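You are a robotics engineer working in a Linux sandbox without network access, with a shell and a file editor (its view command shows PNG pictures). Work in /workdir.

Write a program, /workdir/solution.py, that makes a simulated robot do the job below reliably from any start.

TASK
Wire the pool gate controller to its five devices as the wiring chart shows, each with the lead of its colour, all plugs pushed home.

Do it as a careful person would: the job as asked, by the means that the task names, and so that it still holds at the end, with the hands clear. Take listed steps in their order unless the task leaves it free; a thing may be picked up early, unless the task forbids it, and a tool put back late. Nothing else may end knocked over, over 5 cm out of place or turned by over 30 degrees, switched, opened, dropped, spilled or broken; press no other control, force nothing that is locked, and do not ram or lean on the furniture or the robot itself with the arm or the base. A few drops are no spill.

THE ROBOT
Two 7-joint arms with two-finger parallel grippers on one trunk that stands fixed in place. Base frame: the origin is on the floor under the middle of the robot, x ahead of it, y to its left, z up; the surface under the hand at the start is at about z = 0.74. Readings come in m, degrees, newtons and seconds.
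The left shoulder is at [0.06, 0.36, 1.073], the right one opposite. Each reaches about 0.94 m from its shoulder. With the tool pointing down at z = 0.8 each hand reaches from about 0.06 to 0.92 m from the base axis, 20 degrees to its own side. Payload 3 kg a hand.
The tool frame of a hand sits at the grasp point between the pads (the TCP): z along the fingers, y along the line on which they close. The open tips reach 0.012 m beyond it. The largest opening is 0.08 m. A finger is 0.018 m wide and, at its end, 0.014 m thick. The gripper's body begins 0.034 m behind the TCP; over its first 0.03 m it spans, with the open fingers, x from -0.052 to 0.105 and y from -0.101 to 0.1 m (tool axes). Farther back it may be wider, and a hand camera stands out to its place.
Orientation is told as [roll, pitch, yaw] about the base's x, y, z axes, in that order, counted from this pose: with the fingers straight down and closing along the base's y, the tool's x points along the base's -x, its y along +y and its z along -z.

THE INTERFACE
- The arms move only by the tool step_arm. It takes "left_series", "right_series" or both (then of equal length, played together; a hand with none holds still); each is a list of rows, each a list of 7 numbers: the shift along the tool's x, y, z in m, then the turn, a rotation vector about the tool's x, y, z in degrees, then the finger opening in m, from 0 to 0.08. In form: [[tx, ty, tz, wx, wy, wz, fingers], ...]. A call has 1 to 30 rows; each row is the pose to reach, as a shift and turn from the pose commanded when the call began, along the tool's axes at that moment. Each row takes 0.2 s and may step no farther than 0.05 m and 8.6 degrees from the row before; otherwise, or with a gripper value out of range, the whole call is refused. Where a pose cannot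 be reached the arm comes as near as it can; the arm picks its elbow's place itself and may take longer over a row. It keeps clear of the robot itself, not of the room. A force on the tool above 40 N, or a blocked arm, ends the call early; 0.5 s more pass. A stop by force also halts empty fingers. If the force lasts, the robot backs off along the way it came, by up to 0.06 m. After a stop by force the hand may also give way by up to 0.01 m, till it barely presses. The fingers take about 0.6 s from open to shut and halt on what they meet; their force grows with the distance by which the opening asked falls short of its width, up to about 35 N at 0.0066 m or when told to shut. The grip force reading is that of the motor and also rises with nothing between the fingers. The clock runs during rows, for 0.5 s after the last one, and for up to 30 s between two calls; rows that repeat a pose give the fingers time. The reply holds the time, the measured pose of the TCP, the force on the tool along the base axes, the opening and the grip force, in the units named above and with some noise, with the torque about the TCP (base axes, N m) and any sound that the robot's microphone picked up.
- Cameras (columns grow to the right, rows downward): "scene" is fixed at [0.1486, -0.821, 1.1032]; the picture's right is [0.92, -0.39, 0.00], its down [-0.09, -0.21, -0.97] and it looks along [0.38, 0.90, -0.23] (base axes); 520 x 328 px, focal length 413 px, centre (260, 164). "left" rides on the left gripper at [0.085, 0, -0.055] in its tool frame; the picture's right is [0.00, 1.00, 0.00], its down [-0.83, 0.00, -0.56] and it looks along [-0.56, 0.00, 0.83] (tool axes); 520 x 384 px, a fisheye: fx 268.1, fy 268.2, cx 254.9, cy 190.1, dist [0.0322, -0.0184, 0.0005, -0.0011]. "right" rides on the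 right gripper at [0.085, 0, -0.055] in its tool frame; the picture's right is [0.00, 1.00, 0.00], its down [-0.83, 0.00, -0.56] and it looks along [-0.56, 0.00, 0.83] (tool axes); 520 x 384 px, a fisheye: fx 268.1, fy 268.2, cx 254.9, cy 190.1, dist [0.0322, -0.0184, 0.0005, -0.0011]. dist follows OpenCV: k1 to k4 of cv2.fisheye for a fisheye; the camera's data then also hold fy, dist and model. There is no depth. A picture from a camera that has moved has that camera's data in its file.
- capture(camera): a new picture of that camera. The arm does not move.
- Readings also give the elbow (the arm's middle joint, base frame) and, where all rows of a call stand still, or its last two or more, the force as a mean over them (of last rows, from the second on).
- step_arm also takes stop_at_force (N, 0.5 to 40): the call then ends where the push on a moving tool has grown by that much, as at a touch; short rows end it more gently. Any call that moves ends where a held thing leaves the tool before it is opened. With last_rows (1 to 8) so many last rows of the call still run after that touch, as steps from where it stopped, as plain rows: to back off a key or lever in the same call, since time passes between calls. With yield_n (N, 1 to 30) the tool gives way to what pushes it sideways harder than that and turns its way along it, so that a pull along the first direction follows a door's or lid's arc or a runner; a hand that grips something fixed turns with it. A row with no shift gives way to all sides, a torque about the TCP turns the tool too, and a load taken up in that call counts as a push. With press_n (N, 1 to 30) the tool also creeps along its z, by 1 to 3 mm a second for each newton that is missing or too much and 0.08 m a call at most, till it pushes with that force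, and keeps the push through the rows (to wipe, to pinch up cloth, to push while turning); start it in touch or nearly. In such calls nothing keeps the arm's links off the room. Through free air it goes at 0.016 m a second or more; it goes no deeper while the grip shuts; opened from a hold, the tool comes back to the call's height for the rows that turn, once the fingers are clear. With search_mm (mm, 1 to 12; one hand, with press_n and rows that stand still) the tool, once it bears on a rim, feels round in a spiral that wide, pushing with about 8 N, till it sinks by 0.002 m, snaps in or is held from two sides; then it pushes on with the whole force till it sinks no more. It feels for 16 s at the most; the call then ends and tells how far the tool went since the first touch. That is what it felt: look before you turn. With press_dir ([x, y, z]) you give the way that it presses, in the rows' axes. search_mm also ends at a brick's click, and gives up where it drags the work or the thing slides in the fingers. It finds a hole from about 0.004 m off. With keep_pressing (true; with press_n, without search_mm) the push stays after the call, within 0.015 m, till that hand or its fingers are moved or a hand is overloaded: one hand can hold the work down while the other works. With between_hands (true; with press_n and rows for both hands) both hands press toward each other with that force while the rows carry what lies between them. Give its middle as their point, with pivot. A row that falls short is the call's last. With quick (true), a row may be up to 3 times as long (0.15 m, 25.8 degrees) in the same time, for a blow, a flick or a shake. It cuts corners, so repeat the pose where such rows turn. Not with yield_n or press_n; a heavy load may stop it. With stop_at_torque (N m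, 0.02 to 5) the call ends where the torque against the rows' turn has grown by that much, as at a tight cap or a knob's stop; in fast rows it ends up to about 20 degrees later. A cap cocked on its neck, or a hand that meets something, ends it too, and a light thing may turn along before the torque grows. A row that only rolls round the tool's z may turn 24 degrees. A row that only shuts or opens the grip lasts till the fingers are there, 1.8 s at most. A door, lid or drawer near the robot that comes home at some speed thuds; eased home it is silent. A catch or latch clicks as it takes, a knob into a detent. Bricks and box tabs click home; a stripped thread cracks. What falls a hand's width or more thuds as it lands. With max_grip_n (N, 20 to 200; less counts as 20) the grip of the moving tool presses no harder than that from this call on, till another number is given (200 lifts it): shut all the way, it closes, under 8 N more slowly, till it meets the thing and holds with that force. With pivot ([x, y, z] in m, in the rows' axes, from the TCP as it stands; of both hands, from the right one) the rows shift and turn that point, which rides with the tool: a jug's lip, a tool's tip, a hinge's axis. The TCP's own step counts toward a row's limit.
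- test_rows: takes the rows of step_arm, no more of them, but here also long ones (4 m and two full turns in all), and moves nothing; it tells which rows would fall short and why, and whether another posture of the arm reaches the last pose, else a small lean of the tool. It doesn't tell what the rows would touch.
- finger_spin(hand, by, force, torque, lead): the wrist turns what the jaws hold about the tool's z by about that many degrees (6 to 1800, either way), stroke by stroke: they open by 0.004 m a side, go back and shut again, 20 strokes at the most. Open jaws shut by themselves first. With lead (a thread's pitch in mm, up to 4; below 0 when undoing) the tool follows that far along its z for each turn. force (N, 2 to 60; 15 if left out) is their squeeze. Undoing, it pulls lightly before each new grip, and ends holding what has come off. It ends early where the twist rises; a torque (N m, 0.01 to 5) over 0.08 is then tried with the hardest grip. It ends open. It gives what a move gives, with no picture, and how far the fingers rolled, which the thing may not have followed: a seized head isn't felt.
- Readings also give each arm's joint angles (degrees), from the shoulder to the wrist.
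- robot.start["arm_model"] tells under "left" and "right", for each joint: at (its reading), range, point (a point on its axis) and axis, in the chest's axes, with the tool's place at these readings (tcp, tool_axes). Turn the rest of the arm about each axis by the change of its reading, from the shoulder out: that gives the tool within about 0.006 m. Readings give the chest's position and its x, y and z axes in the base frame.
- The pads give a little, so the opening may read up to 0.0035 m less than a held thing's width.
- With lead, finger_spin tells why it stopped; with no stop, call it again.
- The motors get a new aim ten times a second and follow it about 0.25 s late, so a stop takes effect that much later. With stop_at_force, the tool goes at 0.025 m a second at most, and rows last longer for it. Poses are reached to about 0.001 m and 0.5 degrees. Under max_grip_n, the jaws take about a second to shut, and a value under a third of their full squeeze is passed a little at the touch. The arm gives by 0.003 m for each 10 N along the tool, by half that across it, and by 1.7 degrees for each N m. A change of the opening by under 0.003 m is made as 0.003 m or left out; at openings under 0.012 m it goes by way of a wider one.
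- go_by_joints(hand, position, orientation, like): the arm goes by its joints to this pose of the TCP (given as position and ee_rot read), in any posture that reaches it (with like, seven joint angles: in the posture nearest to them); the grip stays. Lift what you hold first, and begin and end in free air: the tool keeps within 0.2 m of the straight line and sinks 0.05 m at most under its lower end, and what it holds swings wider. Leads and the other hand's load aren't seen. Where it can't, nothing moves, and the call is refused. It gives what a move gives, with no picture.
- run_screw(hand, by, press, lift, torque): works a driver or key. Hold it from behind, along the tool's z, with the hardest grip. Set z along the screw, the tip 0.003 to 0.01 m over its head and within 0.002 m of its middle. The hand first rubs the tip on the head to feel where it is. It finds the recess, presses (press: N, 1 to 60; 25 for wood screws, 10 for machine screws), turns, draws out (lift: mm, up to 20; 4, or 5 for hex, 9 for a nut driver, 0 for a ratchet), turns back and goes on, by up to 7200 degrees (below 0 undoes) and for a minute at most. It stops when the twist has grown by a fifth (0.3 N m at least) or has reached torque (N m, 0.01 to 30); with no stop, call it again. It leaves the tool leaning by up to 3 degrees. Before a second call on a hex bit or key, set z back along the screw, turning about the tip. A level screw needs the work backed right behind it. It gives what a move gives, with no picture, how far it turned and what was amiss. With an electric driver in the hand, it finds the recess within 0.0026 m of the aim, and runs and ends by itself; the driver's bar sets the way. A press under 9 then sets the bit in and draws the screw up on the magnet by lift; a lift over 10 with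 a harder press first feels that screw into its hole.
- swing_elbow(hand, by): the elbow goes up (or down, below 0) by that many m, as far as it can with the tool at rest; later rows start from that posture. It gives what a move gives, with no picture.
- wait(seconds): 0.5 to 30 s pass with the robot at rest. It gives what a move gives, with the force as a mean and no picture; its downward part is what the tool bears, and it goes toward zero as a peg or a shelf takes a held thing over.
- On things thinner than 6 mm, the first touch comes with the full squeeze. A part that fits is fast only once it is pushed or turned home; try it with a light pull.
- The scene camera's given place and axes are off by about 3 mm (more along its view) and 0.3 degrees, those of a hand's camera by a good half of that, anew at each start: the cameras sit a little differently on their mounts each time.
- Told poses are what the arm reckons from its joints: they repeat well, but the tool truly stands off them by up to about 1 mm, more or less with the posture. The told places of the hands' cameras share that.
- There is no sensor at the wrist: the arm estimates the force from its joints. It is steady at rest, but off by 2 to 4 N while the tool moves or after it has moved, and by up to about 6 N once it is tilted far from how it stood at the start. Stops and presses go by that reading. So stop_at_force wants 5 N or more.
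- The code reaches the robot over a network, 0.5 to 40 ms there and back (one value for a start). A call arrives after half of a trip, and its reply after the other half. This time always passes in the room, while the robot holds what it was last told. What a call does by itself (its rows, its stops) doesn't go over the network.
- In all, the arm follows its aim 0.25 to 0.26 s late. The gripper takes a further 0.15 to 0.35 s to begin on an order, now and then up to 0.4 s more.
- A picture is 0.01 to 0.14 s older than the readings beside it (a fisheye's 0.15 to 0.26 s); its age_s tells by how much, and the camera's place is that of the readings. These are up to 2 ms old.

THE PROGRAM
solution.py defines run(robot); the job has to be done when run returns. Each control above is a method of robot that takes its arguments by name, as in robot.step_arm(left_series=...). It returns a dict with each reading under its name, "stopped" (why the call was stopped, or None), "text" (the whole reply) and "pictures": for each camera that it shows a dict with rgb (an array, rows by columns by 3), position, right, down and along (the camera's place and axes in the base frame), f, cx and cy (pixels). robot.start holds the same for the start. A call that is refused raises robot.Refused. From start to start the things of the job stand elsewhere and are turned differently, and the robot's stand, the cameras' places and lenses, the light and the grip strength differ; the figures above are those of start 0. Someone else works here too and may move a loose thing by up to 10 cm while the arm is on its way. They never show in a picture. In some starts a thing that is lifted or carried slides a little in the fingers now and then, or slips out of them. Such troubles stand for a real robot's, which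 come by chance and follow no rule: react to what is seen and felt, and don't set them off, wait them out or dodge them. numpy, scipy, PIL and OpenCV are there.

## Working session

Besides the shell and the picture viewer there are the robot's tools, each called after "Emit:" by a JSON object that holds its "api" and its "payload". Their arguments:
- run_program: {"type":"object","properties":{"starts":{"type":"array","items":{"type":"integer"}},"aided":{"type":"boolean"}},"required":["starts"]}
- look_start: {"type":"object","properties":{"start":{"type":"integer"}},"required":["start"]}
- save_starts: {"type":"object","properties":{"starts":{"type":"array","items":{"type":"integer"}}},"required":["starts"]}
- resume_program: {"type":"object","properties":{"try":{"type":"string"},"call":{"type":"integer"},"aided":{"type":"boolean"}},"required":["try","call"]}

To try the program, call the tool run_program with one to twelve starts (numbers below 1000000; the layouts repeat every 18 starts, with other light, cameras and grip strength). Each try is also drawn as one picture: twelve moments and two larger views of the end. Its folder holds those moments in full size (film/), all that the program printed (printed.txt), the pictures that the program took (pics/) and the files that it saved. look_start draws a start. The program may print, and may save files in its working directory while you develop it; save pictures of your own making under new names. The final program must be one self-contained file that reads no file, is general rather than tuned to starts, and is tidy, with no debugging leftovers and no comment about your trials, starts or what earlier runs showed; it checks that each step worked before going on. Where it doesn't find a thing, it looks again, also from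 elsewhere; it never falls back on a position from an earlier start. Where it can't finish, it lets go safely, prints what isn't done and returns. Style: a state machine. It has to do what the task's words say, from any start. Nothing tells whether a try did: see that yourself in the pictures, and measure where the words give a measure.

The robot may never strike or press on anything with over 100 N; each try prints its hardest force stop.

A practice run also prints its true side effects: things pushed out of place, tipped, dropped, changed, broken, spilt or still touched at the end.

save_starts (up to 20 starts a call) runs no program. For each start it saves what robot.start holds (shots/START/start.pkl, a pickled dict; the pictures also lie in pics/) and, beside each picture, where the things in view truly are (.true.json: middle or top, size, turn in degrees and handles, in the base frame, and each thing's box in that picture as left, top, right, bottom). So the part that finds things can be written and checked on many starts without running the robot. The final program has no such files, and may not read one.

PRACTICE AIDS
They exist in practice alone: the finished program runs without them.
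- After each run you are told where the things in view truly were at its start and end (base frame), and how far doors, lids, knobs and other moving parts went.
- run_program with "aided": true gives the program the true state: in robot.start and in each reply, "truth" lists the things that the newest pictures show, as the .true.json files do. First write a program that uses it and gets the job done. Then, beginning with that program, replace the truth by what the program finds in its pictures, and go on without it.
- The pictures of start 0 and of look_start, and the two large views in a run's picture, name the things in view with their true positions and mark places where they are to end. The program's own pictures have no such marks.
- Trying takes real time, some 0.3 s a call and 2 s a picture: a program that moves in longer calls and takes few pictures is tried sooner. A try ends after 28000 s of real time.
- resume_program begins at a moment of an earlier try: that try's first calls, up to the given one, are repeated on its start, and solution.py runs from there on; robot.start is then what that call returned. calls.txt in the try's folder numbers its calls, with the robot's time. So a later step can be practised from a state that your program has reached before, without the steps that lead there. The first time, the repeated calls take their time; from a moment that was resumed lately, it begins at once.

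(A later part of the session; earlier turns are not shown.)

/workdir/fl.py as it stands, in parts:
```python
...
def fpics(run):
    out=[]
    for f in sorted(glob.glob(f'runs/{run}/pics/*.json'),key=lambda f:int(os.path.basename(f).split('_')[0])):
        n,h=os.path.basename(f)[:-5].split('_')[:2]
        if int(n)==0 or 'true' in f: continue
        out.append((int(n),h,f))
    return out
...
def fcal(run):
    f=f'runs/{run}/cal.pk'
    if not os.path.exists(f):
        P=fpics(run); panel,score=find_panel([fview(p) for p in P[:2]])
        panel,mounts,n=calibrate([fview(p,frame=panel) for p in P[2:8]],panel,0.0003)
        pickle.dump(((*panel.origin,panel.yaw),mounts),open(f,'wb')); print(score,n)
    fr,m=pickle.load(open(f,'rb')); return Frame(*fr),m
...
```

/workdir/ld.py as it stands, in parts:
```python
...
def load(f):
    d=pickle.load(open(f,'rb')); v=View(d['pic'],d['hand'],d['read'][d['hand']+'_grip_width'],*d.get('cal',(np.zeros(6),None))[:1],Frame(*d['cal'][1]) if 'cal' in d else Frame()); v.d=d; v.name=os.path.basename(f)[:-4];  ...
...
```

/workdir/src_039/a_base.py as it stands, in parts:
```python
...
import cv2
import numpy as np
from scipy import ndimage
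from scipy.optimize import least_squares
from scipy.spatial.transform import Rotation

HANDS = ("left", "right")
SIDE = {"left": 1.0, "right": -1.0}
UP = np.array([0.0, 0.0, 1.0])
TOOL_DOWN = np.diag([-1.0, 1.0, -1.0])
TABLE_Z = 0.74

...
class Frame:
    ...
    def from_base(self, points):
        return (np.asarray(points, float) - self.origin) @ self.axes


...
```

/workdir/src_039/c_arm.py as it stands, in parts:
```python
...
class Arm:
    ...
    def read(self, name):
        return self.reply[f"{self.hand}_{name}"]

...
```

```bash
cd /workdir; head -3 runs/039_start107/calls.txt; awk '{print $4}' runs/039_start107/calls.txt | sort | uniq -c; awk 'NF>4' runs/039_start107/calls.txt | head; cat runs/039_start107/printed.txt; ls -a runs/039_start107 runs/039_start107/film; grep -h "40 N\|above" runs/036_*/log.txt | cut -c1-330 | head -8
```

```text
1 1.4 s step_arm
2 2.9 s step_arm
3 4.0 s wait
    213 capture
    284 go_by_joints
    489 step_arm
    213 wait
grasp: the lead did not come up
grasp: the jaws closed on nothing
lay: the lead did not come along
All ten plugs are home.
runs/039_start107:
.
..
calls.txt
film
film.png
pics
printed.txt
solution.py

runs/039_start107/film:
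.
..
00_0s.png
01_47s.png
02_110s.png
03_178s.png
04_280s.png
05_429s.png
06_672s.png
07_833s.png
08_1029s.png
09_1265s.png
10_1641s.png
11_1963s.png
155 t=251 step left [0.5396, 0.2597, 0.7648] [0.9, 35.1, -90.7] F [-2.0, -2.8, 4.2] w 0.0141 [-31, 50, 53, 123, -79, 76, -16] stopped in row 1 (left hand): the force on the tool passed its limit at 40 N (the readings are from after the stop); the commanded pose is now the measured one ['heard: thud', 'stops so far: 1, the hardes
156 t=254 step left [0.5393, 0.2601, 0.8335] [0.0, 35.1, -91.2] F [-1.7, 0.2, 1.1] w 0.0143 [-36, 41, 61, 126, -71, 77, -22]  ['stops so far: 1, the hardest at 40 N'] 11.0s
157 t=255 step left [0.5393, 0.26, 0.8334] [0.1, 35.1, -91.2] F [-1.8, 0.1, 1.1] w 0.0143 [-36, 41, 61, 126, -71, 77, -22]  ['stops so far: 1, the hardest at 40 N'] 1.5s
158 t=259 step left [0.5895, 0.1795, 0.8334] [-0.1, 34.8, -179.9] F [-1.6, -2.6, 0.8] w 0.0141 [-44, 43, 60, 131, -117, 38, -75]  ['stops so far: 1, the hardest at 40 N'] 15.1s
159 t=261 step left [0.5895, 0.1508, 0.8339] [-0.1, 34.8, 179.7] F [-1.8, 0.0, 0.3] w 0.0141 [-40, 45, 60, 130, -115, 40, -75]  ['stops so far: 1, the hardest at 40 N'] 5.1s
160 t=264 step left [0.649, 0.1472, 0.8061] [0.7, 34.7, -179.9] F [-1.7, -1.8, -0.3] w 0.0141 [-35, 54, 55, 118, -116, 39, -81]  ['stops so far: 1, the hardest at 40 N'] 9.3s
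163 t=267 go_b right [0.5782, -0.25, 0.9413] [0.0, 9.8, -0.2] F [0.1, 1.0, 1.4] w 0.0602 [-56, 33, 72, 121, -33, 63, 35]  ['stops so far: 1, the hardest at 40 N'] 2.2s
164 t=270 step left [0.5895, 0.1475, 0.8337] [0.3, 35.1, 179.8] F [-1.0, -0.4, 2.0] w 0.0141 [-40, 45, 60, 130, -116, 40, -74]  ['stops so far: 1, the hardest at 40 N'] 7.9s
```

View /workdir/runs/039_start107/film.png

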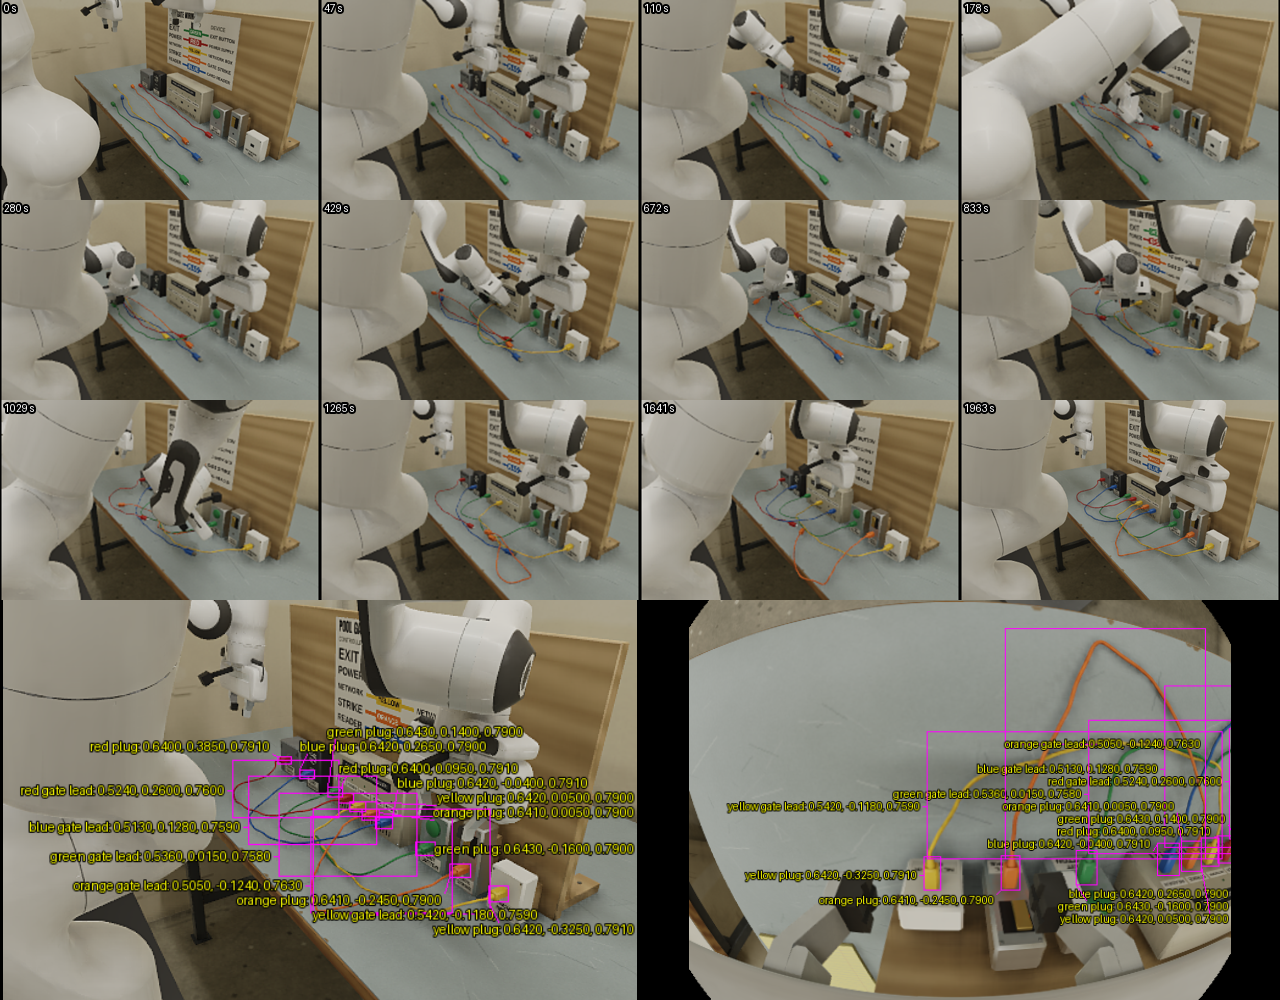

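```bash
cd /workdir; python - <<'E'
import glob,re
for f in sorted(glob.glob('runs/0[23]*/log.txt')):
    L=open(f).read().split('\n'); C={}
    try:
        for l in open(f.replace('log','calls')):
            w=l.split(); C[int(w[0])]=float(w[1])
    except Exception: continue
    for i,l in enumerate(L):
        m=re.search(r'passed its limit at (\d+)',l)
        if m:
            n=int(l.split()[0]); w=re.search(r' w ([\d.]+)',l).group(1)
            prev=[x for x in L[max(0,i-6):i] if x[:1].isdigit()][-1]
            pw=re.search(r' w ([\d.]+)',prev)
            print(f[5:-8],n,l.split()[2],m.group(1),'N',re.search(r'row \d+',l).group(0) if 'row' in l else '',re.search(r'\[.*?\]',l).group(0),'w',pw and pw.group(1),'>',w,'dt',[round(C.get(k,0)-C.get(k-1,0),1) for k in range(n-2,n+3)], 'thud' in l)
E
```

```text
020_start18 90 step 40 N row 1 [0.5431, 0.2894, 0.7556] w 0.0176 > 0.0021 dt [3.1, 1.3, 1.0, 1.1, 2.6] False
020_start18 631 step 40 N row 5 [0.3793, -0.3634, 0.7552] w 0.0283 > 0.0283 dt [0.0, 2.8, 1.9, 1.3, 1.7] False
020_start18 715 step 40 N row 5 [0.4669, -0.3496, 0.7553] w 0.0283 > 0.0283 dt [0.0, 2.5, 1.8, 1.5, 1.3] False
020_start21 415 step 40 N row 1 [0.5701, 0.1667, 0.7646] w 0.0277 > 0.0137 dt [2.8, 1.3, 1.0, 1.3, 1.6] True
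020_start23 407 step 40 N row 2 [0.4622, 0.2284, 0.7631] w 0.028 > 0.0137 dt [2.6, 1.3, 1.5, 1.3, 3.5] True
026_start33 611 step 40 N row 1 [0.5972, -0.0221, 0.7628] w 0.0279 > 0.0141 dt [2.6, 1.7, 1.2, 1.2, 1.1] False
026_start33 631 step 40 N row 1 [0.5943, -0.0252, 0.7641] w 0.0283 > 0.0148 dt [2.6, 1.7, 1.0, 1.5, 3.7] False
026_start34 96 step 40 N row 7 [0.5904, -0.274, 0.7636] w 0.0025 > 0.0025 dt [1.1, 2.0, 2.0, 1.4, 1.1] False
026_start35 355 step 45 N row 4 [0.5073, -0.2041, 0.8952] w None > 0.0563 dt [1.0, 0.0, 1.5, 3.3, 1.6] False
026_start35 374 step 57 N row 12 [0.4555, -0.2763, 0.7925] w 0.0025 > 0.0025 dt [1.3, 1.2, 3.9, 1.9, 2.0] False
026_start35 460 step 40 N row 4 [0.6265, -0.1011, 0.7556] w 0.0 > 0.0 dt [1.4, 1.7, 1.3, 0.7, 0.8] False
026_start36 321 step 40 N row 2 [0.476, 0.1661, 0.7624] w 0.0281 > 0.0141 dt [3.8, 1.8, 1.5, 1.3, 3.2] False
026_start44 289 step 40 N row 1 [0.5582, -0.279, 0.7629] w 0.0355 > 0.0139 dt [3.1, 1.7, 1.0, 1.4, 2.7] False
026_start44 315 step 40 N row 1 [0.5628, -0.2883, 0.7621] w 0.0324 > 0.0024 dt [3.0, 1.8, 1.0, 1.1, 0.9] False
027_start40 370 step 40 N row 1 [0.5642, 0.136, 0.7625] w 0.028 > 0.0136 dt [2.7, 1.7, 1.1, 3.4, 0.8] False
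027_start41 571 step 40 N row 1 [0.4408, -0.0015, 0.7647] w 0.0281 > 0.0126 dt [2.5, 1.7, 1.0, 1.9, 0.7] False
027_start45 66 step 40 N row 4 [0.7189, 0.4871, 0.8476] w 0.0605 > 0.0605 dt [0.0, 3.4, 1.4, 1.3, 1.2] False
027_start45 72 go_b 41 N  [0.7188, 0.4866, 0.889] w None > 0.0722 dt [1.0, 0.1, 0.9, 1.1, 0.0] False
033_start45 432 step 40 N row 1 [0.523, -0.1908, 0.761] w 0.0285 > 0.0139 dt [3.9, 1.7, 1.0, 3.5, 0.7] False
033_start45 542 step 40 N row 1 [0.6008, 0.0064, 0.7614] w 0.0353 > 0.0139 dt [4.0, 1.7, 1.0, 3.5, 0.7] False
033_start50 558 step 40 N row 1 [0.4666, -0.0603, 0.7646] w 0.0281 > 0.014 dt [4.5, 1.7, 1.7, 1.9, 1.1] False
033_start63 366 step 40 N row 1 [0.578, -0.0452, 0.7666] w 0.0281 > 0.0139 dt [3.0, 1.7, 1.4, 3.3, 0.7] False
033_start71 54 step 40 N row 6 [0.495, 0.3318, 0.7699] w 0.0022 > 0.0022 dt [2.5, 2.9, 1.7, 1.1, 1.2] False
033_start71 98 step 40 N row 6 [0.4576, 0.3792, 0.7685] w 0.0026 > 0.0026 dt [3.4, 4.6, 1.7, 1.3, 1.1] False
034_start58 227 step 40 N row 2 [0.5604, -0.3031, 0.7609] w 0.0284 > 0.0139 dt [2.9, 1.8, 1.3, 3.5, 0.7] False
034_start62 229 step 40 N row 1 [0.607, 0.1536, 0.7613] w 0.0316 > 0.0146 dt [3.1, 1.7, 1.0, 3.5, 1.2] False
034_start81 256 step 45 N row 2 [0.6196, 0.0054, 0.7679] w 0.0281 > 0.0017 dt [3.1, 1.7, 1.3, 1.3, 1.1] False
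035_start54 160 step 45 N row 5 [0.3959, 0.3421, 0.9046] w None > 0.0598 dt [1.0, 0.0, 1.8, 1.3, 1.0] False
035_start54 1218 step 40 N row 5 [0.4636, 0.2573, 0.8841] w None > 0.0602 dt [1.1, 0.0, 1.6, 6.1, 1.0] False
035_start58 210 step 40 N row 1 [0.5614, -0.2442, 0.7626] w 0.0284 > 0.013 dt [3.4, 1.7, 1.1, 3.4, 0.7] False
036_start79 155 step 40 N row 1 [0.5396, 0.2597, 0.7648] w 0.0279 > 0.0141 dt [3.7, 1.8, 1.0, 3.4, 0.7] True
036_start90 228 step 40 N row 1 [0.458, 0.2451, 0.7642] w 0.0281 > 0.0141 dt [3.4, 1.7, 1.0, 3.5, 0.7] False
036_start99 472 step 40 N row 1 [0.5999, -0.1156, 0.7754] w 0.0282 > 0.0018 dt [3.1, 1.7, 1.8, 0.7, 1.1] False
```

```bash
cd /workdir; cat > seq.py <<'E'
import sys
L=[l.split() for l in open(f'runs/{sys.argv[1]}/calls.txt')]
t=0; out=''; row=[]; n0=1
for w in L:
    n=int(w[0]); d=float(w[1])-t; t=float(w[1]); k=w[3]
    if k=='wait': continue
    if k=='capture':
        if sum(x[0]!='g' for x in row)>=3: print(n0,' '.join(row))
        row=[]; n0=n+1; continue
    row.append(('g' if k[0]=='g' else '')+f'{d:.1f}')
E
python seq.py 039_start107
```

```text
48 3.3 1.7 1.3 1.9 2.5 2.9 1.8 1.4 1.1 g0.7
68 g3.4 g1.9 1.7 1.3 1.7 1.9 0.7 g0.8
92 3.1 1.7 1.3 2.0 3.4 4.5 1.8 1.3 1.1 g0.7
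116 3.5 1.7 1.3 1.9 2.5 3.7 1.9 1.3 1.1 g0.7
140 3.1 1.7 1.3 3.7 0.7 6.7 2.4 3.4
150 2.0 2.3 1.9 1.8 2.1 1.5 1.2
175 3.3 1.7 1.3 3.7 0.7 6.1 1.8 3.4
185 2.0 2.3 1.9 1.9 1.7 2.2 1.5 1.2
210 3.1 1.7 1.4 3.4 0.8 4.4 7.1 3.3
220 2.0 2.3 2.0 1.7 1.9 1.6 1.2
246 3.2 1.7 1.3 3.5 0.7 4.3 1.9 3.2
256 1.8 2.4 1.9 1.7 1.9 1.5 1.3
280 3.0 1.7 1.1 1.9 0.9 1.7 1.9 1.1 1.3 g0.7
304 3.1 1.7 1.4 1.9 11.1 6.3 1.9 1.1 1.1 g0.7
328 3.1 1.7 1.2 3.6 0.7 4.7 1.2 11.6 1.4 1.1 9.3 g0.8 3.5
343 1.6 2.3 2.0 1.7 1.7 1.5 1.3
370 3.1 1.7 1.3 1.2 1.1 1.7 g0.7
392 3.0 1.7 1.3 1.9 0.9 2.1 1.9 1.1 1.1 g0.8
426 3.3 1.7 1.3 2.0 1.1 3.2 1.9 1.3 1.1 g0.8
451 3.0 1.7 1.3 3.7 0.7 2.1 0.7 3.4
461 1.9 2.3 1.9 1.7 2.0 1.5 1.2
494 3.4 1.7 1.3 2.0 g1.1 0.9 9.1 1.9 1.1 1.1 g2.1
519 3.2 1.7 1.3 1.9 0.9 2.3 1.9 1.4 1.1 g1.4
544 3.1 1.8 1.3 2.2 0.9 g0.7
565 3.1 1.9 1.3 2.0 1.7 4.0 1.9 1.3 1.2 g0.7
609 4.3 1.7 1.3 3.5 0.7 1.6 0.8 13.6 13.7 3.4
621 1.4 2.3 10.2 1.9 1.9 1.9 2.0 1.9 1.7 1.3 1.2
658 3.2 1.7 1.1 1.9 0.7 5.2 1.9 1.3 1.1 g0.7
705 4.3 1.7 1.7 1.9 16.2 9.3 1.9 1.1 1.1 g0.7
750 4.3 1.7 1.3 1.9 0.8 2.6 1.9 1.4 1.2 g0.7
774 3.2 1.8 1.3 3.8 0.7 5.6 1.8 3.3
784 1.8 2.3 2.0 1.7 2.1 1.5 1.3
808 3.3 1.7 1.3 1.9 5.7 4.2 1.9 1.2 1.1 g0.7
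832 3.4 1.7 1.3 2.0 2.1 1.3 2.1 1.3 1.1 g0.7
856 3.1 1.7 1.3 1.9 2.0 1.4 1.9 1.3 1.1 g0.8
880 3.0 1.7 1.4 1.9 2.0 1.3 2.0 1.3 1.1 g0.7
905 3.2 1.7 1.3 2.1 0.9 4.1 1.9 1.3 1.1 g0.7
934 3.2 1.9 1.3 3.7 0.7 6.6 2.5 3.4
944 1.6 2.3 1.9 1.7 2.0 1.7 2.0 g1.6 g1.5 g2.2 g2.5 g1.9 1.1
976 3.2 1.8 1.3 3.6 0.8 3.6 0.8 3.6
986 1.7 2.3 1.9 1.7 1.6 1.5 1.2
1011 3.3 1.7 1.3 1.9 0.8 3.5 1.2 1.2 0.7 1.7 1.3 0.9 g0.8
1041 3.2 1.7 1.5 3.5 0.7 3.2 0.8 3.3
1051 1.6 2.3 1.9 1.7 1.6 1.5 1.2
1113 1.3 1.9 1.4 1.9 1.9 1.9 1.9 1.9 2.0 1.5 1.2
1143 1.4 1.9 1.4 1.9 1.9 1.9 1.9 1.9 2.2 1.6 1.3
```

```bash
cd /workdir; cat > seq2.py <<'E'
from fl import *
run=sys.argv[1]; fr,m=fcal(run); P=fpics(run)
L=[l.split() for l in open(f'runs/{run}/calls.txt')]
t=0; row=[]; k=0; a,b=int(sys.argv[2]),int(sys.argv[3]); out=[]
for w in L:
    n=int(w[0]); d=float(w[1])-t; t=float(w[1]); c=w[3]
    if c=='wait': continue
    if c=='capture':
        j=json.load(open(P[k][2])); p=fr.from_base(j['position'])*100; h=P[k][1][0].upper(); k+=1
        std=abs(p[0]+20)<0.4 and min(abs(p[2]-27),abs(p[2]-22))<0.4
        if a<=n<=b: out.append(' '.join(row)+(f' <{n}{h}{p[1]:.0f}>' if std else f' [{n}{h} {p[0]:.0f},{p[1]:.0f},{p[2]:.0f}]\n'))
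        row=[]; continue
    row.append(('g' if c[0]=='g' else '')+f'{d:.1f}')
print(' '.join(out))
E
python seq2.py 039_start107 30 1100
```

```text
0.7039107515786395 27
g2.4 [31R -19,-30,22]
 g1.1 g1.2 <35R-35> g2.2 g1.8 <39L0> g2.5 g2.1 <43L35> g5.2 4.9 [47L -3,33,18]
 3.3 1.7 1.3 1.9 2.5 2.9 1.8 1.4 1.1 g0.7 <59R-35> 1.6 g2.6 <63L-0> g1.8 g1.3 <67L35> g3.4 g1.9 1.7 1.3 1.7 1.9 0.7 g0.8 <77R-35> 1.9 g2.4 g2.0 <82L-0> g1.8 g2.1 <86L35> g4.3 g2.0 5.1 [91L -0,29,18]
 3.1 1.7 1.3 2.0 3.4 4.5 1.8 1.3 1.1 g0.7 <103R-35> 1.5 g3.0 <107L-0> g1.7 g1.4 <111L35> g4.8 4.8 [115R -4,-10,18]
 3.5 1.7 1.3 1.9 2.5 3.7 1.9 1.3 1.1 g0.7 <127L35> 1.5 g2.3 <131R-0> g1.9 g1.6 <135R-35> g4.1 4.7 [139R -25,-38,18]
 3.1 1.7 1.3 3.7 0.7 6.7 2.4 3.4 [149R -2,-21,15]
 2.0 2.3 1.9 1.8 2.1 1.5 1.2 [158R -4,-21,19]
 g0.9 <161L35> 2.0 g2.6 g2.2 <166R-0> g1.7 g1.7 <170R-35> g3.9 4.7 [174L -23,24,18]
 3.3 1.7 1.3 3.7 0.7 6.1 1.8 3.4 [184L -2,9,15]
 2.0 2.3 1.9 1.9 1.7 2.2 1.5 1.2 [194L -4,9,19]
 g0.9 <197R-35> 1.9 g4.0 <201L-0> g1.7 g1.4 <205L35> g4.2 4.5 [209R -17,-17,18]
 3.1 1.7 1.4 3.4 0.8 4.4 7.1 3.3 [219R -2,-38,16]
 2.0 2.3 2.0 1.7 1.9 1.6 1.2 [228R -4,-38,19]
 g0.8 <231L35> 2.0 g2.7 g1.5 g1.5 <237R-0> g1.7 g1.6 <241R-35> g4.1 4.5 [245L -16,15,18]
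 3.2 1.7 1.3 3.5 0.7 4.3 1.9 3.2 [255L -2,-0,16]
 1.8 2.4 1.9 1.7 1.9 1.5 1.3 [264L -4,-0,19]
 g0.8 <267R-35> 2.0 g3.8 <271L-0> g1.8 g1.4 <275L35> g3.8 4.5 [279L -15,29,18]
 3.0 1.7 1.1 1.9 0.9 1.7 1.9 1.1 1.3 g0.7 <291R-35> 1.6 g2.8 <295L-0> g1.7 g2.2 <299L35> g4.7 4.5 [303L -14,22,18]
 3.1 1.7 1.4 1.9 11.1 6.3 1.9 1.1 1.1 g0.7 <315R-35> 1.5 g2.2 <319L-0> g1.7 g1.4 <323L35> g4.2 4.7 [327L -17,27,18]
 3.1 1.7 1.2 3.6 0.7 4.7 1.2 11.6 1.4 1.1 9.3 g0.8 3.5 [342L -1,33,15]
 1.6 2.3 2.0 1.7 1.7 1.5 1.3 [351L -4,33,19]
 g0.8 <354R-35> 2.0 g2.5 g1.6 g1.5 <360L-0> g1.7 g2.2 <364L35> g4.2 g2.4 2.6 [369L -10,-4,16]
 3.1 1.7 1.3 1.2 1.1 1.7 g0.7 <378R-35> 2.0 g1.5 g1.5 <383L-0> g1.7 g1.4 <387L35> g4.0 4.7 [391L -18,17,18]
 3.0 1.7 1.3 1.9 0.9 2.1 1.9 1.1 1.1 g0.8 <403R-35> 1.5 g2.7 <407L-0> g1.7 g1.5 <411L35> g2.7 g1.8 g2.0 4.5 [417R -11,-2,18]
 3.3 g2.1 g1.8 g3.1 g3.2 4.6 [425L -11,5,18]
 3.3 1.7 1.3 2.0 1.1 3.2 1.9 1.3 1.1 g0.8 <437R-35> 1.6 g3.8 g3.7 <442L-0> g1.7 g1.4 <446L35> g4.0 4.5 [450L -13,25,18]
 3.0 1.7 1.3 3.7 0.7 2.1 0.7 3.4 [460L -2,21,15]
 1.9 2.3 1.9 1.7 2.0 1.5 1.2 [469L -4,21,19]
 g0.8 <472R-35> 1.8 g2.5 g2.2 <477L-0> g1.7 g1.4 <481L35> g3.6 g2.5 4.7 [486R -9,-20,18]
 3.4 g2.4 g2.1 g2.9 4.7 [493L -8,2,18]
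 3.4 1.7 1.3 2.0 g1.1 0.9 9.1 1.9 1.1 1.1 g2.1 <506R-35> 1.6 g2.7 <510L-0> g1.7 g2.1 <514L35> g3.5 5.4 [518R -13,-39,18]
 3.2 1.7 1.3 1.9 0.9 2.3 1.9 1.4 1.1 g1.4 <530L35> 1.5 g2.4 g2.0 <535R-0> g1.9 g1.5 <539R-35> g4.6 4.6 [543R -6,-29,18]
 3.1 1.8 1.3 2.2 0.9 g0.7 <551L35> 1.8 g2.3 g2.1 <556R-0> g1.7 g2.3 <560R-35> g4.5 5.5 [564R -5,-29,18]
 3.1 1.9 1.3 2.0 1.7 4.0 1.9 1.3 1.2 g0.7 <576L35> 1.6 g2.4 <580R-0> g1.7 g1.5 <584R-35> g3.2 <587L12> g2.1 <590L26> g1.2 <593L48> g2.0 g2.0 <597R-12> g1.4 <600R-26> g2.3 <603R-48> g1.9 g5.7 4.4 [608R -8,-28,18]
 4.3 1.7 1.3 3.5 0.7 1.6 0.8 13.6 13.7 3.4 [620R -1,-30,16]
 1.4 2.3 10.2 1.9 1.9 1.9 2.0 1.9 1.7 1.3 1.2 [633R -4,-30,19]
 0.7 [636R -4,-27,19]
 0.9 [639R -4,-32,19]
 g0.9 <642L35> 2.1 g2.8 g1.5 g1.3 <648R-0> g1.7 g2.3 <652R-35> g4.4 g2.6 4.7 [657R -10,-36,18]
 3.2 1.7 1.1 1.9 0.7 5.2 1.9 1.3 1.1 g0.7 <669L35> 1.7 g3.8 g1.8 g1.2 g1.5 <676R-0> g1.8 g2.3 <680R-35> g3.2 <683L12> g1.5 <686L26> g1.4 <689L48> g1.3 g2.7 <693R-12> g1.6 <696R-26> g1.7 <699R-48> g1.2 g4.9 4.5 [704R -11,-26,16]
 4.3 1.7 1.7 1.9 16.2 9.3 1.9 1.1 1.1 g0.7 <716L35> 1.7 g1.3 g1.3 <721R-0> g2.4 g1.6 <725R-35> g3.2 <728L12> g2.1 <731L26> g1.3 <734L48> g2.0 g2.2 <738R-12> g1.4 <741R-26> g1.5 <744R-48> g1.8 g5.8 4.7 [749R -17,-22,18]
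 4.3 1.7 1.3 1.9 0.8 2.6 1.9 1.4 1.2 g0.7 <761L35> 1.5 g2.3 <765R-0> g1.9 g2.3 <769R-35> g4.2 4.6 [773R -22,-24,18]
 3.2 1.8 1.3 3.8 0.7 5.6 1.8 3.3 [783R -2,-9,15]
 1.8 2.3 2.0 1.7 2.1 1.5 1.3 [792R -4,-9,19]
 g0.8 <795L35> 2.7 g4.1 <799R-0> g1.7 g2.3 <803R-35> g3.5 4.7 [807R -20,-9,18]
 3.3 1.7 1.3 1.9 5.7 4.2 1.9 1.2 1.1 g0.7 <819L35> 1.6 g2.6 <823R0> g1.7 g1.5 <827R-35> g3.7 4.6 [831R -20,-20,18]
 3.4 1.7 1.3 2.0 2.1 1.3 2.1 1.3 1.1 g0.7 <843L35> 1.6 g3.4 <847R-0> g1.7 g1.6 <851R-35> g3.3 4.8 [855R -20,-20,18]
 3.1 1.7 1.3 1.9 2.0 1.4 1.9 1.3 1.1 g0.8 <867L35> 1.5 g2.7 <871R-0> g1.8 g2.3 <875R-35> g4.1 4.6 [879R -20,-20,18]
 3.0 1.7 1.4 1.9 2.0 1.3 2.0 1.3 1.1 g0.7 <891L35> 1.6 g2.6 <895R-0> g2.4 g1.6 <899R-35> g3.8 g2.3 4.7 [904R -12,-22,18]
 3.2 1.7 1.3 2.1 0.9 4.1 1.9 1.3 1.1 g0.7 <916L35> 1.6 g3.6 g1.5 g1.8 <922R-0> g1.7 g1.6 <926R-35> g3.1 g1.7 g1.4 g1.6 4.7 [933L -28,-15,18]
 3.2 1.9 1.3 3.7 0.7 6.6 2.5 3.4 [943L -1,-30,15]
 1.6 2.3 1.9 1.7 2.0 1.7 2.0 g1.6 g1.5 g2.2 g2.5 g1.9 1.1 [958R -4,-30,19]
 g0.7 <961L35> 2.0 g2.7 g2.2 <966R-0> g2.4 g1.6 <970R-35> g3.7 g2.6 4.8 [975R -14,-8,18]
 3.2 1.8 1.3 3.6 0.8 3.6 0.8 3.6 [985R -1,-5,15]
 1.7 2.3 1.9 1.7 1.6 1.5 1.2 [994R -4,-4,19]
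 g0.8 <997L35> 1.8 g4.0 <1001R-0> g1.7 g1.5 <1005R-35> g3.8 g2.6 4.7 [1010L -17,0,18]
 3.3 1.7 1.3 1.9 0.8 3.5 1.2 1.2 0.7 1.7 1.3 0.9 g0.8 <1025R-35> 1.7 g3.1 g1.5 g1.5 <1031L-0> g1.9 g2.2 <1035L35> g4.1 g2.2 4.5 [1040L -14,-1,18]
 3.2 1.7 1.5 3.5 0.7 3.2 0.8 3.3 [1050L -1,4,16]
 1.6 2.3 1.9 1.7 1.6 1.5 1.2 [1059L -4,4,19]
 2.2 [1062L -4,33,19]
 1.4 [1065L -4,21,19]
 1.4 [1068L -4,9,19]
 1.0 [1071L -4,4,19]
 1.1 [1074L -4,-0,19]
 1.9 g2.1 g1.8 g2.0 g2.8 1.2 [1082R -4,-5,19]
 0.9 [1085R -4,-9,19]
 1.3 [1088R -4,-21,19]
 1.1 [1091R -4,-30,19]
 1.1 [1094R -4,-38,19]
 g0.7 <1097L35>
```

```bash
cd /workdir; cat > noop.py <<'E'
def run(robot):
    print(robot.start['text'])
E
cp noop.py solution.py
```

```text
(no output)
```

Emit:
{"api": "resume_program", "payload": {"try": "039_start107", "call": 498}}

```text
start 107: the program ran to its end; ended at 844 s after 0 calls; force stops 1, the hardest at 176 N; side effects: pg orange lead is still touched; pg yellow lead is still touched; picture: runs/040_start107/film.png
truly, at the start (base frame, m): blue gate lead middle [0.483, 0.046, 0.743]; blue plug middle [0.493, 0.323, 0.747], turned -24.0 degrees; blue plug middle [0.505, -0.237, 0.747], turned 180.0 degrees; red gate lead middle [0.633, 0.127, 0.743]; red plug middle [0.642, 0.413, 0.747], turned -2.0 degrees; red plug middle [0.626, -0.158, 0.747], turned 178.0 degrees; green gate lead middle [0.416, -0.012, 0.743]; green plug middle [0.425, 0.276, 0.747], turned -2.0 degrees; green plug middle [0.408, -0.3, 0.747], turned 178.0 degrees; orange gate lead middle [0.564, 0.14, 0.743]; orange plug middle [0.599, 0.423, 0.747], turned -7.0 degrees; orange plug middle [0.528, -0.144, 0.747], turned 173.0 degrees; yellow gate lead middle [0.494, 0.197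, 0.744]; yellow plug middle [0.521, 0.482, 0.747], turned -5.0 degrees; yellow plug middle [0.485, -0.088, 0.747], turned 180.0 degrees
truly, at the end (base frame, m): blue gate lead middle [0.5, 0.067, 0.752]; blue plug middle [0.643, 0.265, 0.79], turned -90.0 degrees; blue plug middle [0.503, -0.207, 0.747], turned -168.0 degrees; red gate lead middle [0.481, 0.308, 0.751]; red plug middle [0.64, 0.385, 0.791], turned -4.0 degrees; red plug middle [0.48, 0.082, 0.748], turned 122.0 degrees; green gate lead middle [0.538, 0.028, 0.767]; green plug middle [0.643, 0.14, 0.79], turned -90.0 degrees; green plug middle [0.643, -0.16, 0.79], turned -90.0 degrees; orange gate lead middle [0.574, 0.067, 0.771]; orange plug middle [0.578, 0.322, 0.756], turned 13.0 degrees; orange plug middle [0.524, -0.209, 0.747], turned 171.0 degrees; yellow gate lead middle [0.552, -0.094, 0.768]; yellow plug middle [0.642, 0.051, 0.789], turned -93.0 degrees; yellow plug middle [0.64, -0.323, 0.79], turned -95.0 degrees
clock: 843.5
left_position: [0.5645, 0.0497, 0.7898]
left_ee_rot: [0.0, 42.3, -121.0]
left_force: [-0.3, 1.7, -0.7]
left_ft_torque: [-0.22, 0.34, -0.03]
left_grip_width: 0.0023
left_grip_force: 31.9
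left_joint angles: [-3.5, 57.8, 53.8, 104.9, -86.6, 86.6, -30.9]
left_elbow: [0.3568, 0.311, 1.2001]
right_position: [0.5297, -0.5538, 0.9407]
right_ee_rot: [0.5, 9.8, 0.2]
right_force: [1.2, 0.2, -1.6]
right_ft_torque: [0.14, 0.17, -0.13]
right_grip_width: 0.06
right_grip_force: 0.0
right_joint angles: [-95.9, 36.4, 79.6, 124.5, -41.9, 66.7, 7.9]
right_elbow: [0.12, -0.567, 1.3189]
chest position: [-0.0001, -0.0, 1.073]
chest axes: [[1.0, -0.0003, -0.0001], [0.0003, 1.0, 0.0], [0.0001, 0.0, 1.0]]
stops so far: 1, the hardest at 176 N
```

Emit:
{"api": "resume_program", "payload": {"try": "039_start107", "call": 282}}

```text
start 107: the program ran to its end; ended at 465 s after 0 calls; force stops 1, the hardest at 176 N; side effects: none; picture: runs/041_start107/film.png
truly, at the start (base frame, m): blue gate lead middle [0.483, 0.046, 0.743]; blue plug middle [0.493, 0.323, 0.747], turned -24.0 degrees; blue plug middle [0.505, -0.237, 0.747], turned 180.0 degrees; red gate lead middle [0.633, 0.127, 0.743]; red plug middle [0.642, 0.413, 0.747], turned -2.0 degrees; red plug middle [0.626, -0.158, 0.747], turned 178.0 degrees; green gate lead middle [0.416, -0.012, 0.743]; green plug middle [0.425, 0.276, 0.747], turned -2.0 degrees; green plug middle [0.408, -0.3, 0.747], turned 178.0 degrees; orange gate lead middle [0.564, 0.14, 0.743]; orange plug middle [0.599, 0.423, 0.747], turned -7.0 degrees; orange plug middle [0.528, -0.144, 0.747], turned 173.0 degrees; yellow gate lead middle [0.494, 0.197, 0.744]; yellow plug middle [0.521, 0.482, 0.747], turned -5.0 degrees; yellow plug middle [0.485, -0.088, 0.747], turned 180.0 degrees
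truly, at the end (base frame, m): blue gate lead middle [0.489, 0.047, 0.743]; blue plug middle [0.521, 0.323, 0.747], turned -24.0 degrees; blue plug middle [0.505, -0.237, 0.747], turned 180.0 degrees; red gate lead middle [0.5, 0.136, 0.749]; red plug middle [0.532, 0.415, 0.75], turned 64.0 degrees; red plug middle [0.543, -0.142, 0.747], turned 89.0 degrees; green gate lead middle [0.528, -0.023, 0.759]; green plug middle [0.643, 0.14, 0.79], turned -90.0 degrees; green plug middle [0.643, -0.16, 0.79], turned -90.0 degrees; orange gate lead middle [0.536, 0.111, 0.746]; orange plug middle [0.493, 0.385, 0.749], turned 33.0 degrees; orange plug middle [0.526, -0.174, 0.747], turned 178.0 degrees; yellow gate lead middle [0.53, -0.123, 0.762]; yellow plug middle [0.643, 0.05, 0.79], turned -90.0 degrees; yellow plug middle [0.642, -0.325, 0.79], turned -90.0 degrees
clock: 464.6
left_position: [0.4855, 0.2797, 0.7834]
left_ee_rot: [6.2, 31.8, -124.3]
left_force: [1.8, 0.2, -1.0]
left_mean force: [-4.11, -1.89, 14.24]
left_ft_torque: [-0.02, 0.28, 0.22]
left_grip_width: 0.0084
left_grip_force: 0.1
left_joint angles: [-48.4, 36.4, 59.4, 146.4, -106.2, 54.3, -27.5]
left_elbow: [0.26, 0.4782, 1.3019]
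right_position: [0.531, -0.3015, 0.9401]
right_ee_rot: [0.0, 9.9, 0.0]
right_force: [1.7, -2.7, -1.9]
right_mean force: [-0.26, -0.25, -0.24]
right_ft_torque: [0.31, 0.18, -0.12]
right_grip_width: 0.06
right_grip_force: 0.1
right_joint angles: [-76.4, 33.1, 85.8, 131.9, -35.7, 61.9, 33.3]
right_elbow: [0.182, -0.5131, 1.3351]
left joints allow a turn about the tool's z of: [180.0, -150.0]
chest position: [0.0019, 0.0001, 1.0731]
chest axes: [[1.0, -0.0003, -0.0018], [0.0003, 1.0, -0.0003], [0.0019, 0.0003, 1.0]]
stops so far: 1, the hardest at 176 N
stopped in row 1 (left hand): the force on the tool passed its limit at 176 N (the readings are from after the stop); the commanded pose is now the measured one
```

```bash
cd /workdir; ls runs/041_start107/film runs/041_start107/pics; python - <<'E'
from fl import *
run='039_start107'; fr,m=fcal(run); P=fpics(run)
L=[l.split() for l in open(f'runs/{run}/calls.txt')]
caps=[int(w[0]) for w in L if w[3]=='capture']; M=dict(zip(caps,P))
print([M[c][0] for c in (267,271,275,279,291,295,299)])
a=cv2.imread(M[279][2][:-5]+'.png'); b=cv2.imread(M[299][2][:-5]+'.png'); c=cv2.imread('runs/041_start107/pics/000_left.png')
im=[x for x in (a,c,b) if x is not None]
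cv2.imwrite('v/a.png',np.hstack(im))
E
```

```text
runs/041_start107/film:
00_0s.png
01_23s.png
02_47s.png
03_71s.png
04_97s.png
05_124s.png
06_159s.png
07_200s.png
08_250s.png
09_311s.png
10_386s.png
11_465s.png
[309, 313, 317, 322, 334, 339, 343]ls: cannot access 'runs/041_start107/pics': No such file or directory
[ WARN:0@0.375] global loadsave.cpp:275 findDecoder imread_('runs/041_start107/pics/000_left.png'): can't open/read file: check file path/integrity
```

View /workdir/v/a.png

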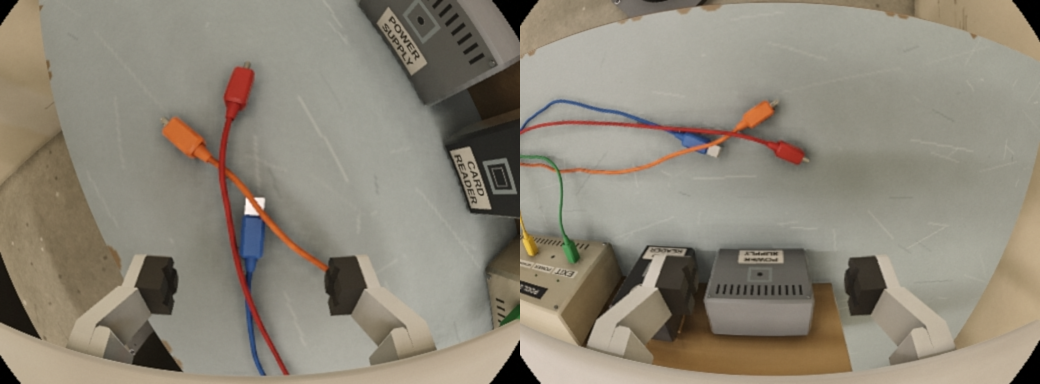

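```bash
cd /workdir; cat > solution.py <<'E'
def show(r):
    print(r['clock'],r['left_position'],r['left_ee_rot'],'F',r['left_force'],'w',r['left_grip_width'],r['left_grip_force'],r['stopped'],[l for l in r['text'].split('\n') if l.startswith(('heard','stops'))])
def run(robot):
    show(robot.start)
    import cv2
    cv2.imwrite('a.png',robot.capture(camera='left')['pictures']['left']['rgb'][...,::-1])
    show(robot.step_arm(left_series=[[0,0,0,0,0,0,0.0]]*2))
    cv2.imwrite('b.png',robot.capture(camera='left')['pictures']['left']['rgb'][...,::-1])
E
```

```text
(no output)
```

Emit:
{"api": "resume_program", "payload": {"try": "039_start107", "call": 281}}

```text
start 107: the program ran to its end; ended at 465 s after 3 calls; force stops 1, the hardest at 176 N; side effects: none; picture: runs/042_start107/film.png
truly, at the start (base frame, m): blue gate lead middle [0.483, 0.046, 0.743]; blue plug middle [0.493, 0.323, 0.747], turned -24.0 degrees; blue plug middle [0.505, -0.237, 0.747], turned 180.0 degrees; red gate lead middle [0.633, 0.127, 0.743]; red plug middle [0.642, 0.413, 0.747], turned -2.0 degrees; red plug middle [0.626, -0.158, 0.747], turned 178.0 degrees; green gate lead middle [0.416, -0.012, 0.743]; green plug middle [0.425, 0.276, 0.747], turned -2.0 degrees; green plug middle [0.408, -0.3, 0.747], turned 178.0 degrees; orange gate lead middle [0.564, 0.14, 0.743]; orange plug middle [0.599, 0.423, 0.747], turned -7.0 degrees; orange plug middle [0.528, -0.144, 0.747], turned 173.0 degrees; yellow gate lead middle [0.494, 0.197, 0.744]; yellow plug middle [0.521, 0.482, 0.747], turned -5.0 degrees; yellow plug middle [0.485, -0.088, 0.747], turned 180.0 degrees
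truly, at the end (base frame, m): blue gate lead middle [0.489, 0.047, 0.743]; blue plug middle [0.521, 0.323, 0.747], turned -24.0 degrees; blue plug middle [0.505, -0.237, 0.747], turned 180.0 degrees; red gate lead middle [0.5, 0.136, 0.749]; red plug middle [0.532, 0.415, 0.75], turned 64.0 degrees; red plug middle [0.543, -0.142, 0.747], turned 89.0 degrees; green gate lead middle [0.528, -0.023, 0.759]; green plug middle [0.643, 0.14, 0.79], turned -90.0 degrees; green plug middle [0.643, -0.16, 0.79], turned -90.0 degrees; orange gate lead middle [0.536, 0.111, 0.746]; orange plug middle [0.493, 0.385, 0.749], turned 33.0 degrees; orange plug middle [0.526, -0.174, 0.747], turned 178.0 degrees; yellow gate lead middle [0.53, -0.123, 0.762]; yellow plug middle [0.643, 0.05, 0.79], turned -90.0 degrees; yellow plug middle [0.642, -0.325, 0.79], turned -90.0 degrees
463.5 [0.4822, 0.302, 0.7612] [0.2, 34.7, -123.0] F [-0.1, -0.2, 0.9] w 0.0281 0.0 None []
464.6 [0.4856, 0.2796, 0.7835] [6.2, 31.8, -124.3] F [1.8, 0.2, -1.0] w 0.0084 0.0 stopped in row 1 (left hand): the force on the tool passed its limit at 176 N (the readings are from after the stop); the commanded pose is now the measured one ['stops so far: 1, the hardest at 176 N']
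```

```bash
cd /workdir; python - <<'E'
import cv2,numpy as np
r='runs/042_start107/'
cv2.imwrite('v/a.png',np.hstack([cv2.resize(cv2.imread(r+x)[100:384,110:400],None,fx=2,fy=2,interpolation=cv2.INTER_CUBIC) for x in ('a.png','b.png')]))
E
```

```text
(no output)
```

View /workdir/v/a.png

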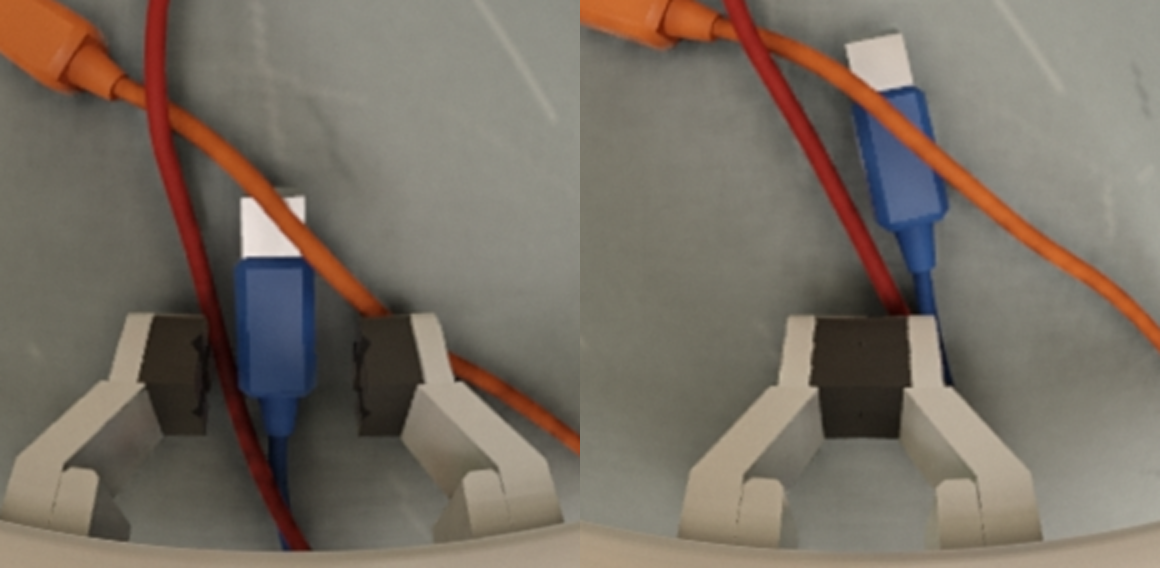

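```bash
cd /workdir; cat > xg.py <<'E'
import sys
body=sys.argv[1].replace(';;','\n    ')
open('solution.py','w').write('''
import numpy as np
def run(robot):
    H='left' if robot.start['left_position'][2]<robot.start['right_position'][2] else 'right'
    def show(r):
        print(r['clock'],r[H+'_position'],r[H+'_ee_rot'],'F',r[H+'_force'],'w',r[H+'_grip_width'],r[H+'_grip_force'],(r['stopped'] or '')[:90],[l for l in r['text'].split('\\n') if l.startswith(('heard','stops'))]); return r
    def G(*ws,**k): return show(robot.step_arm(**{H+'_series':[[0,0,0,0,0,0,w] for w in ws]},**k))
    def S(d,w,**k): return show(robot.step_arm(**{H+'_series':[[*d,0,0,0,w]]},**k))
    '''+body+'\n')
E
python xg.py "G(0,0,max_grip_n=20);;G(0,0)"
```

```text
(no output)
```

Emit:
{"api": "resume_program", "payload": {"try": "039_start107", "call": 281}}

```text
start 107: the program ran to its end; ended at 467 s after 2 calls; force stops 0; side effects: pg blue lead a is still touched; pg red lead is still touched; picture: runs/043_start107/film.png
truly, at the start (base frame, m): blue gate lead middle [0.483, 0.046, 0.743]; blue plug middle [0.493, 0.323, 0.747], turned -24.0 degrees; blue plug middle [0.505, -0.237, 0.747], turned 180.0 degrees; red gate lead middle [0.633, 0.127, 0.743]; red plug middle [0.642, 0.413, 0.747], turned -2.0 degrees; red plug middle [0.626, -0.158, 0.747], turned 178.0 degrees; green gate lead middle [0.416, -0.012, 0.743]; green plug middle [0.425, 0.276, 0.747], turned -2.0 degrees; green plug middle [0.408, -0.3, 0.747], turned 178.0 degrees; orange gate lead middle [0.564, 0.14, 0.743]; orange plug middle [0.599, 0.423, 0.747], turned -7.0 degrees; orange plug middle [0.528, -0.144, 0.747], turned 173.0 degrees; yellow gate lead middle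 [0.494, 0.197, 0.744]; yellow plug middle [0.521, 0.482, 0.747], turned -5.0 degrees; yellow plug middle [0.485, -0.088, 0.747], turned 180.0 degrees
truly, at the end (base frame, m): blue gate lead middle [0.482, 0.048, 0.743]; blue plug middle [0.497, 0.323, 0.748], turned -34.0 degrees; blue plug middle [0.505, -0.236, 0.747], turned 180.0 degrees; red gate lead middle [0.487, 0.132, 0.75]; red plug middle [0.522, 0.401, 0.749], turned 50.0 degrees; red plug middle [0.543, -0.143, 0.747], turned 78.0 degrees; green gate lead middle [0.528, -0.023, 0.759]; green plug middle [0.643, 0.14, 0.79], turned -90.0 degrees; green plug middle [0.643, -0.16, 0.79], turned -90.0 degrees; orange gate lead middle [0.53, 0.112, 0.745]; orange plug middle [0.48, 0.386, 0.748], turned 32.0 degrees; orange plug middle [0.526, -0.173, 0.747], turned 178.0 degrees; yellow gate lead middle [0.53, -0.123, 0.762]; yellow plug middle [0.643, 0.05, 0.79], turned -90.0 degrees; yellow plug middle [0.642, -0.325, 0.79], turned -90.0 degrees
465.8 [0.4826, 0.3023, 0.761] [0.2, 34.7, -123.1] F [-1.3, -0.9, 0.9] w 0.0141 19.8  []
466.7 [0.4827, 0.3024, 0.761] [0.2, 34.7, -123.1] F [-1.2, -0.7, 0.9] w 0.0141 19.4  []
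```

```bash
cd /workdir; python xg.py "for w in (.0245,.021,.0175,.014,.0105,0): G(w,w)"
```

```text
(no output)
```

Emit:
{"api": "resume_program", "payload": {"try": "039_start107", "call": 281}}

```text
start 107: the program ran to its end; ended at 471 s after 6 calls; force stops 0; side effects: pg blue lead a is still touched; pg red lead is still touched; picture: runs/044_start107/film.png
truly, at the start (base frame, m): blue gate lead middle [0.483, 0.046, 0.743]; blue plug middle [0.493, 0.323, 0.747], turned -24.0 degrees; blue plug middle [0.505, -0.237, 0.747], turned 180.0 degrees; red gate lead middle [0.633, 0.127, 0.743]; red plug middle [0.642, 0.413, 0.747], turned -2.0 degrees; red plug middle [0.626, -0.158, 0.747], turned 178.0 degrees; green gate lead middle [0.416, -0.012, 0.743]; green plug middle [0.425, 0.276, 0.747], turned -2.0 degrees; green plug middle [0.408, -0.3, 0.747], turned 178.0 degrees; orange gate lead middle [0.564, 0.14, 0.743]; orange plug middle [0.599, 0.423, 0.747], turned -7.0 degrees; orange plug middle [0.528, -0.144, 0.747], turned 173.0 degrees; yellow gate lead middle [0.494, 0.197, 0.744]; yellow plug middle [0.521, 0.482, 0.747], turned -5.0 degrees; yellow plug middle [0.485, -0.088, 0.747], turned 180.0 degrees
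truly, at the end (base frame, m): blue gate lead middle [0.478, 0.045, 0.743]; blue plug middle [0.492, 0.316, 0.75], turned -33.0 degrees; blue plug middle [0.505, -0.237, 0.747], turned 180.0 degrees; red gate lead middle [0.485, 0.134, 0.749]; red plug middle [0.525, 0.402, 0.749], turned 54.0 degrees; red plug middle [0.543, -0.141, 0.747], turned 108.0 degrees; green gate lead middle [0.528, -0.023, 0.759]; green plug middle [0.643, 0.14, 0.79], turned -90.0 degrees; green plug middle [0.643, -0.16, 0.79], turned -90.0 degrees; orange gate lead middle [0.53, 0.111, 0.745]; orange plug middle [0.48, 0.386, 0.748], turned 30.0 degrees; orange plug middle [0.526, -0.174, 0.747], turned 178.0 degrees; yellow gate lead middle [0.53, -0.122, 0.762]; yellow plug middle [0.643, 0.05, 0.79], turned -90.0 degrees; yellow plug middle [0.642, -0.325, 0.79], turned -90.0 degrees
464.9 [0.4821, 0.302, 0.7608] [0.2, 34.7, -123.0] F [-0.3, -0.3, 0.2] w 0.0243 0.0  []
466.3 [0.4821, 0.302, 0.7608] [0.2, 34.7, -123.0] F [-0.4, -0.3, 0.1] w 0.0213 0.0  []
467.2 [0.4821, 0.302, 0.7608] [0.2, 34.7, -123.0] F [-0.5, -0.3, 0.0] w 0.0182 2.9  []
468.4 [0.4821, 0.302, 0.7608] [0.2, 34.7, -123.0] F [-0.3, -0.2, 0.2] w 0.016 6.1  []
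469.9 [0.4824, 0.3023, 0.7606] [0.2, 34.7, -123.0] F [-0.6, -0.4, -0.6] w 0.0144 20.0  []
471.3 [0.4824, 0.3023, 0.7605] [0.1, 34.7, -123.0] F [-0.5, -0.4, -0.6] w 0.0141 32.4  []
```

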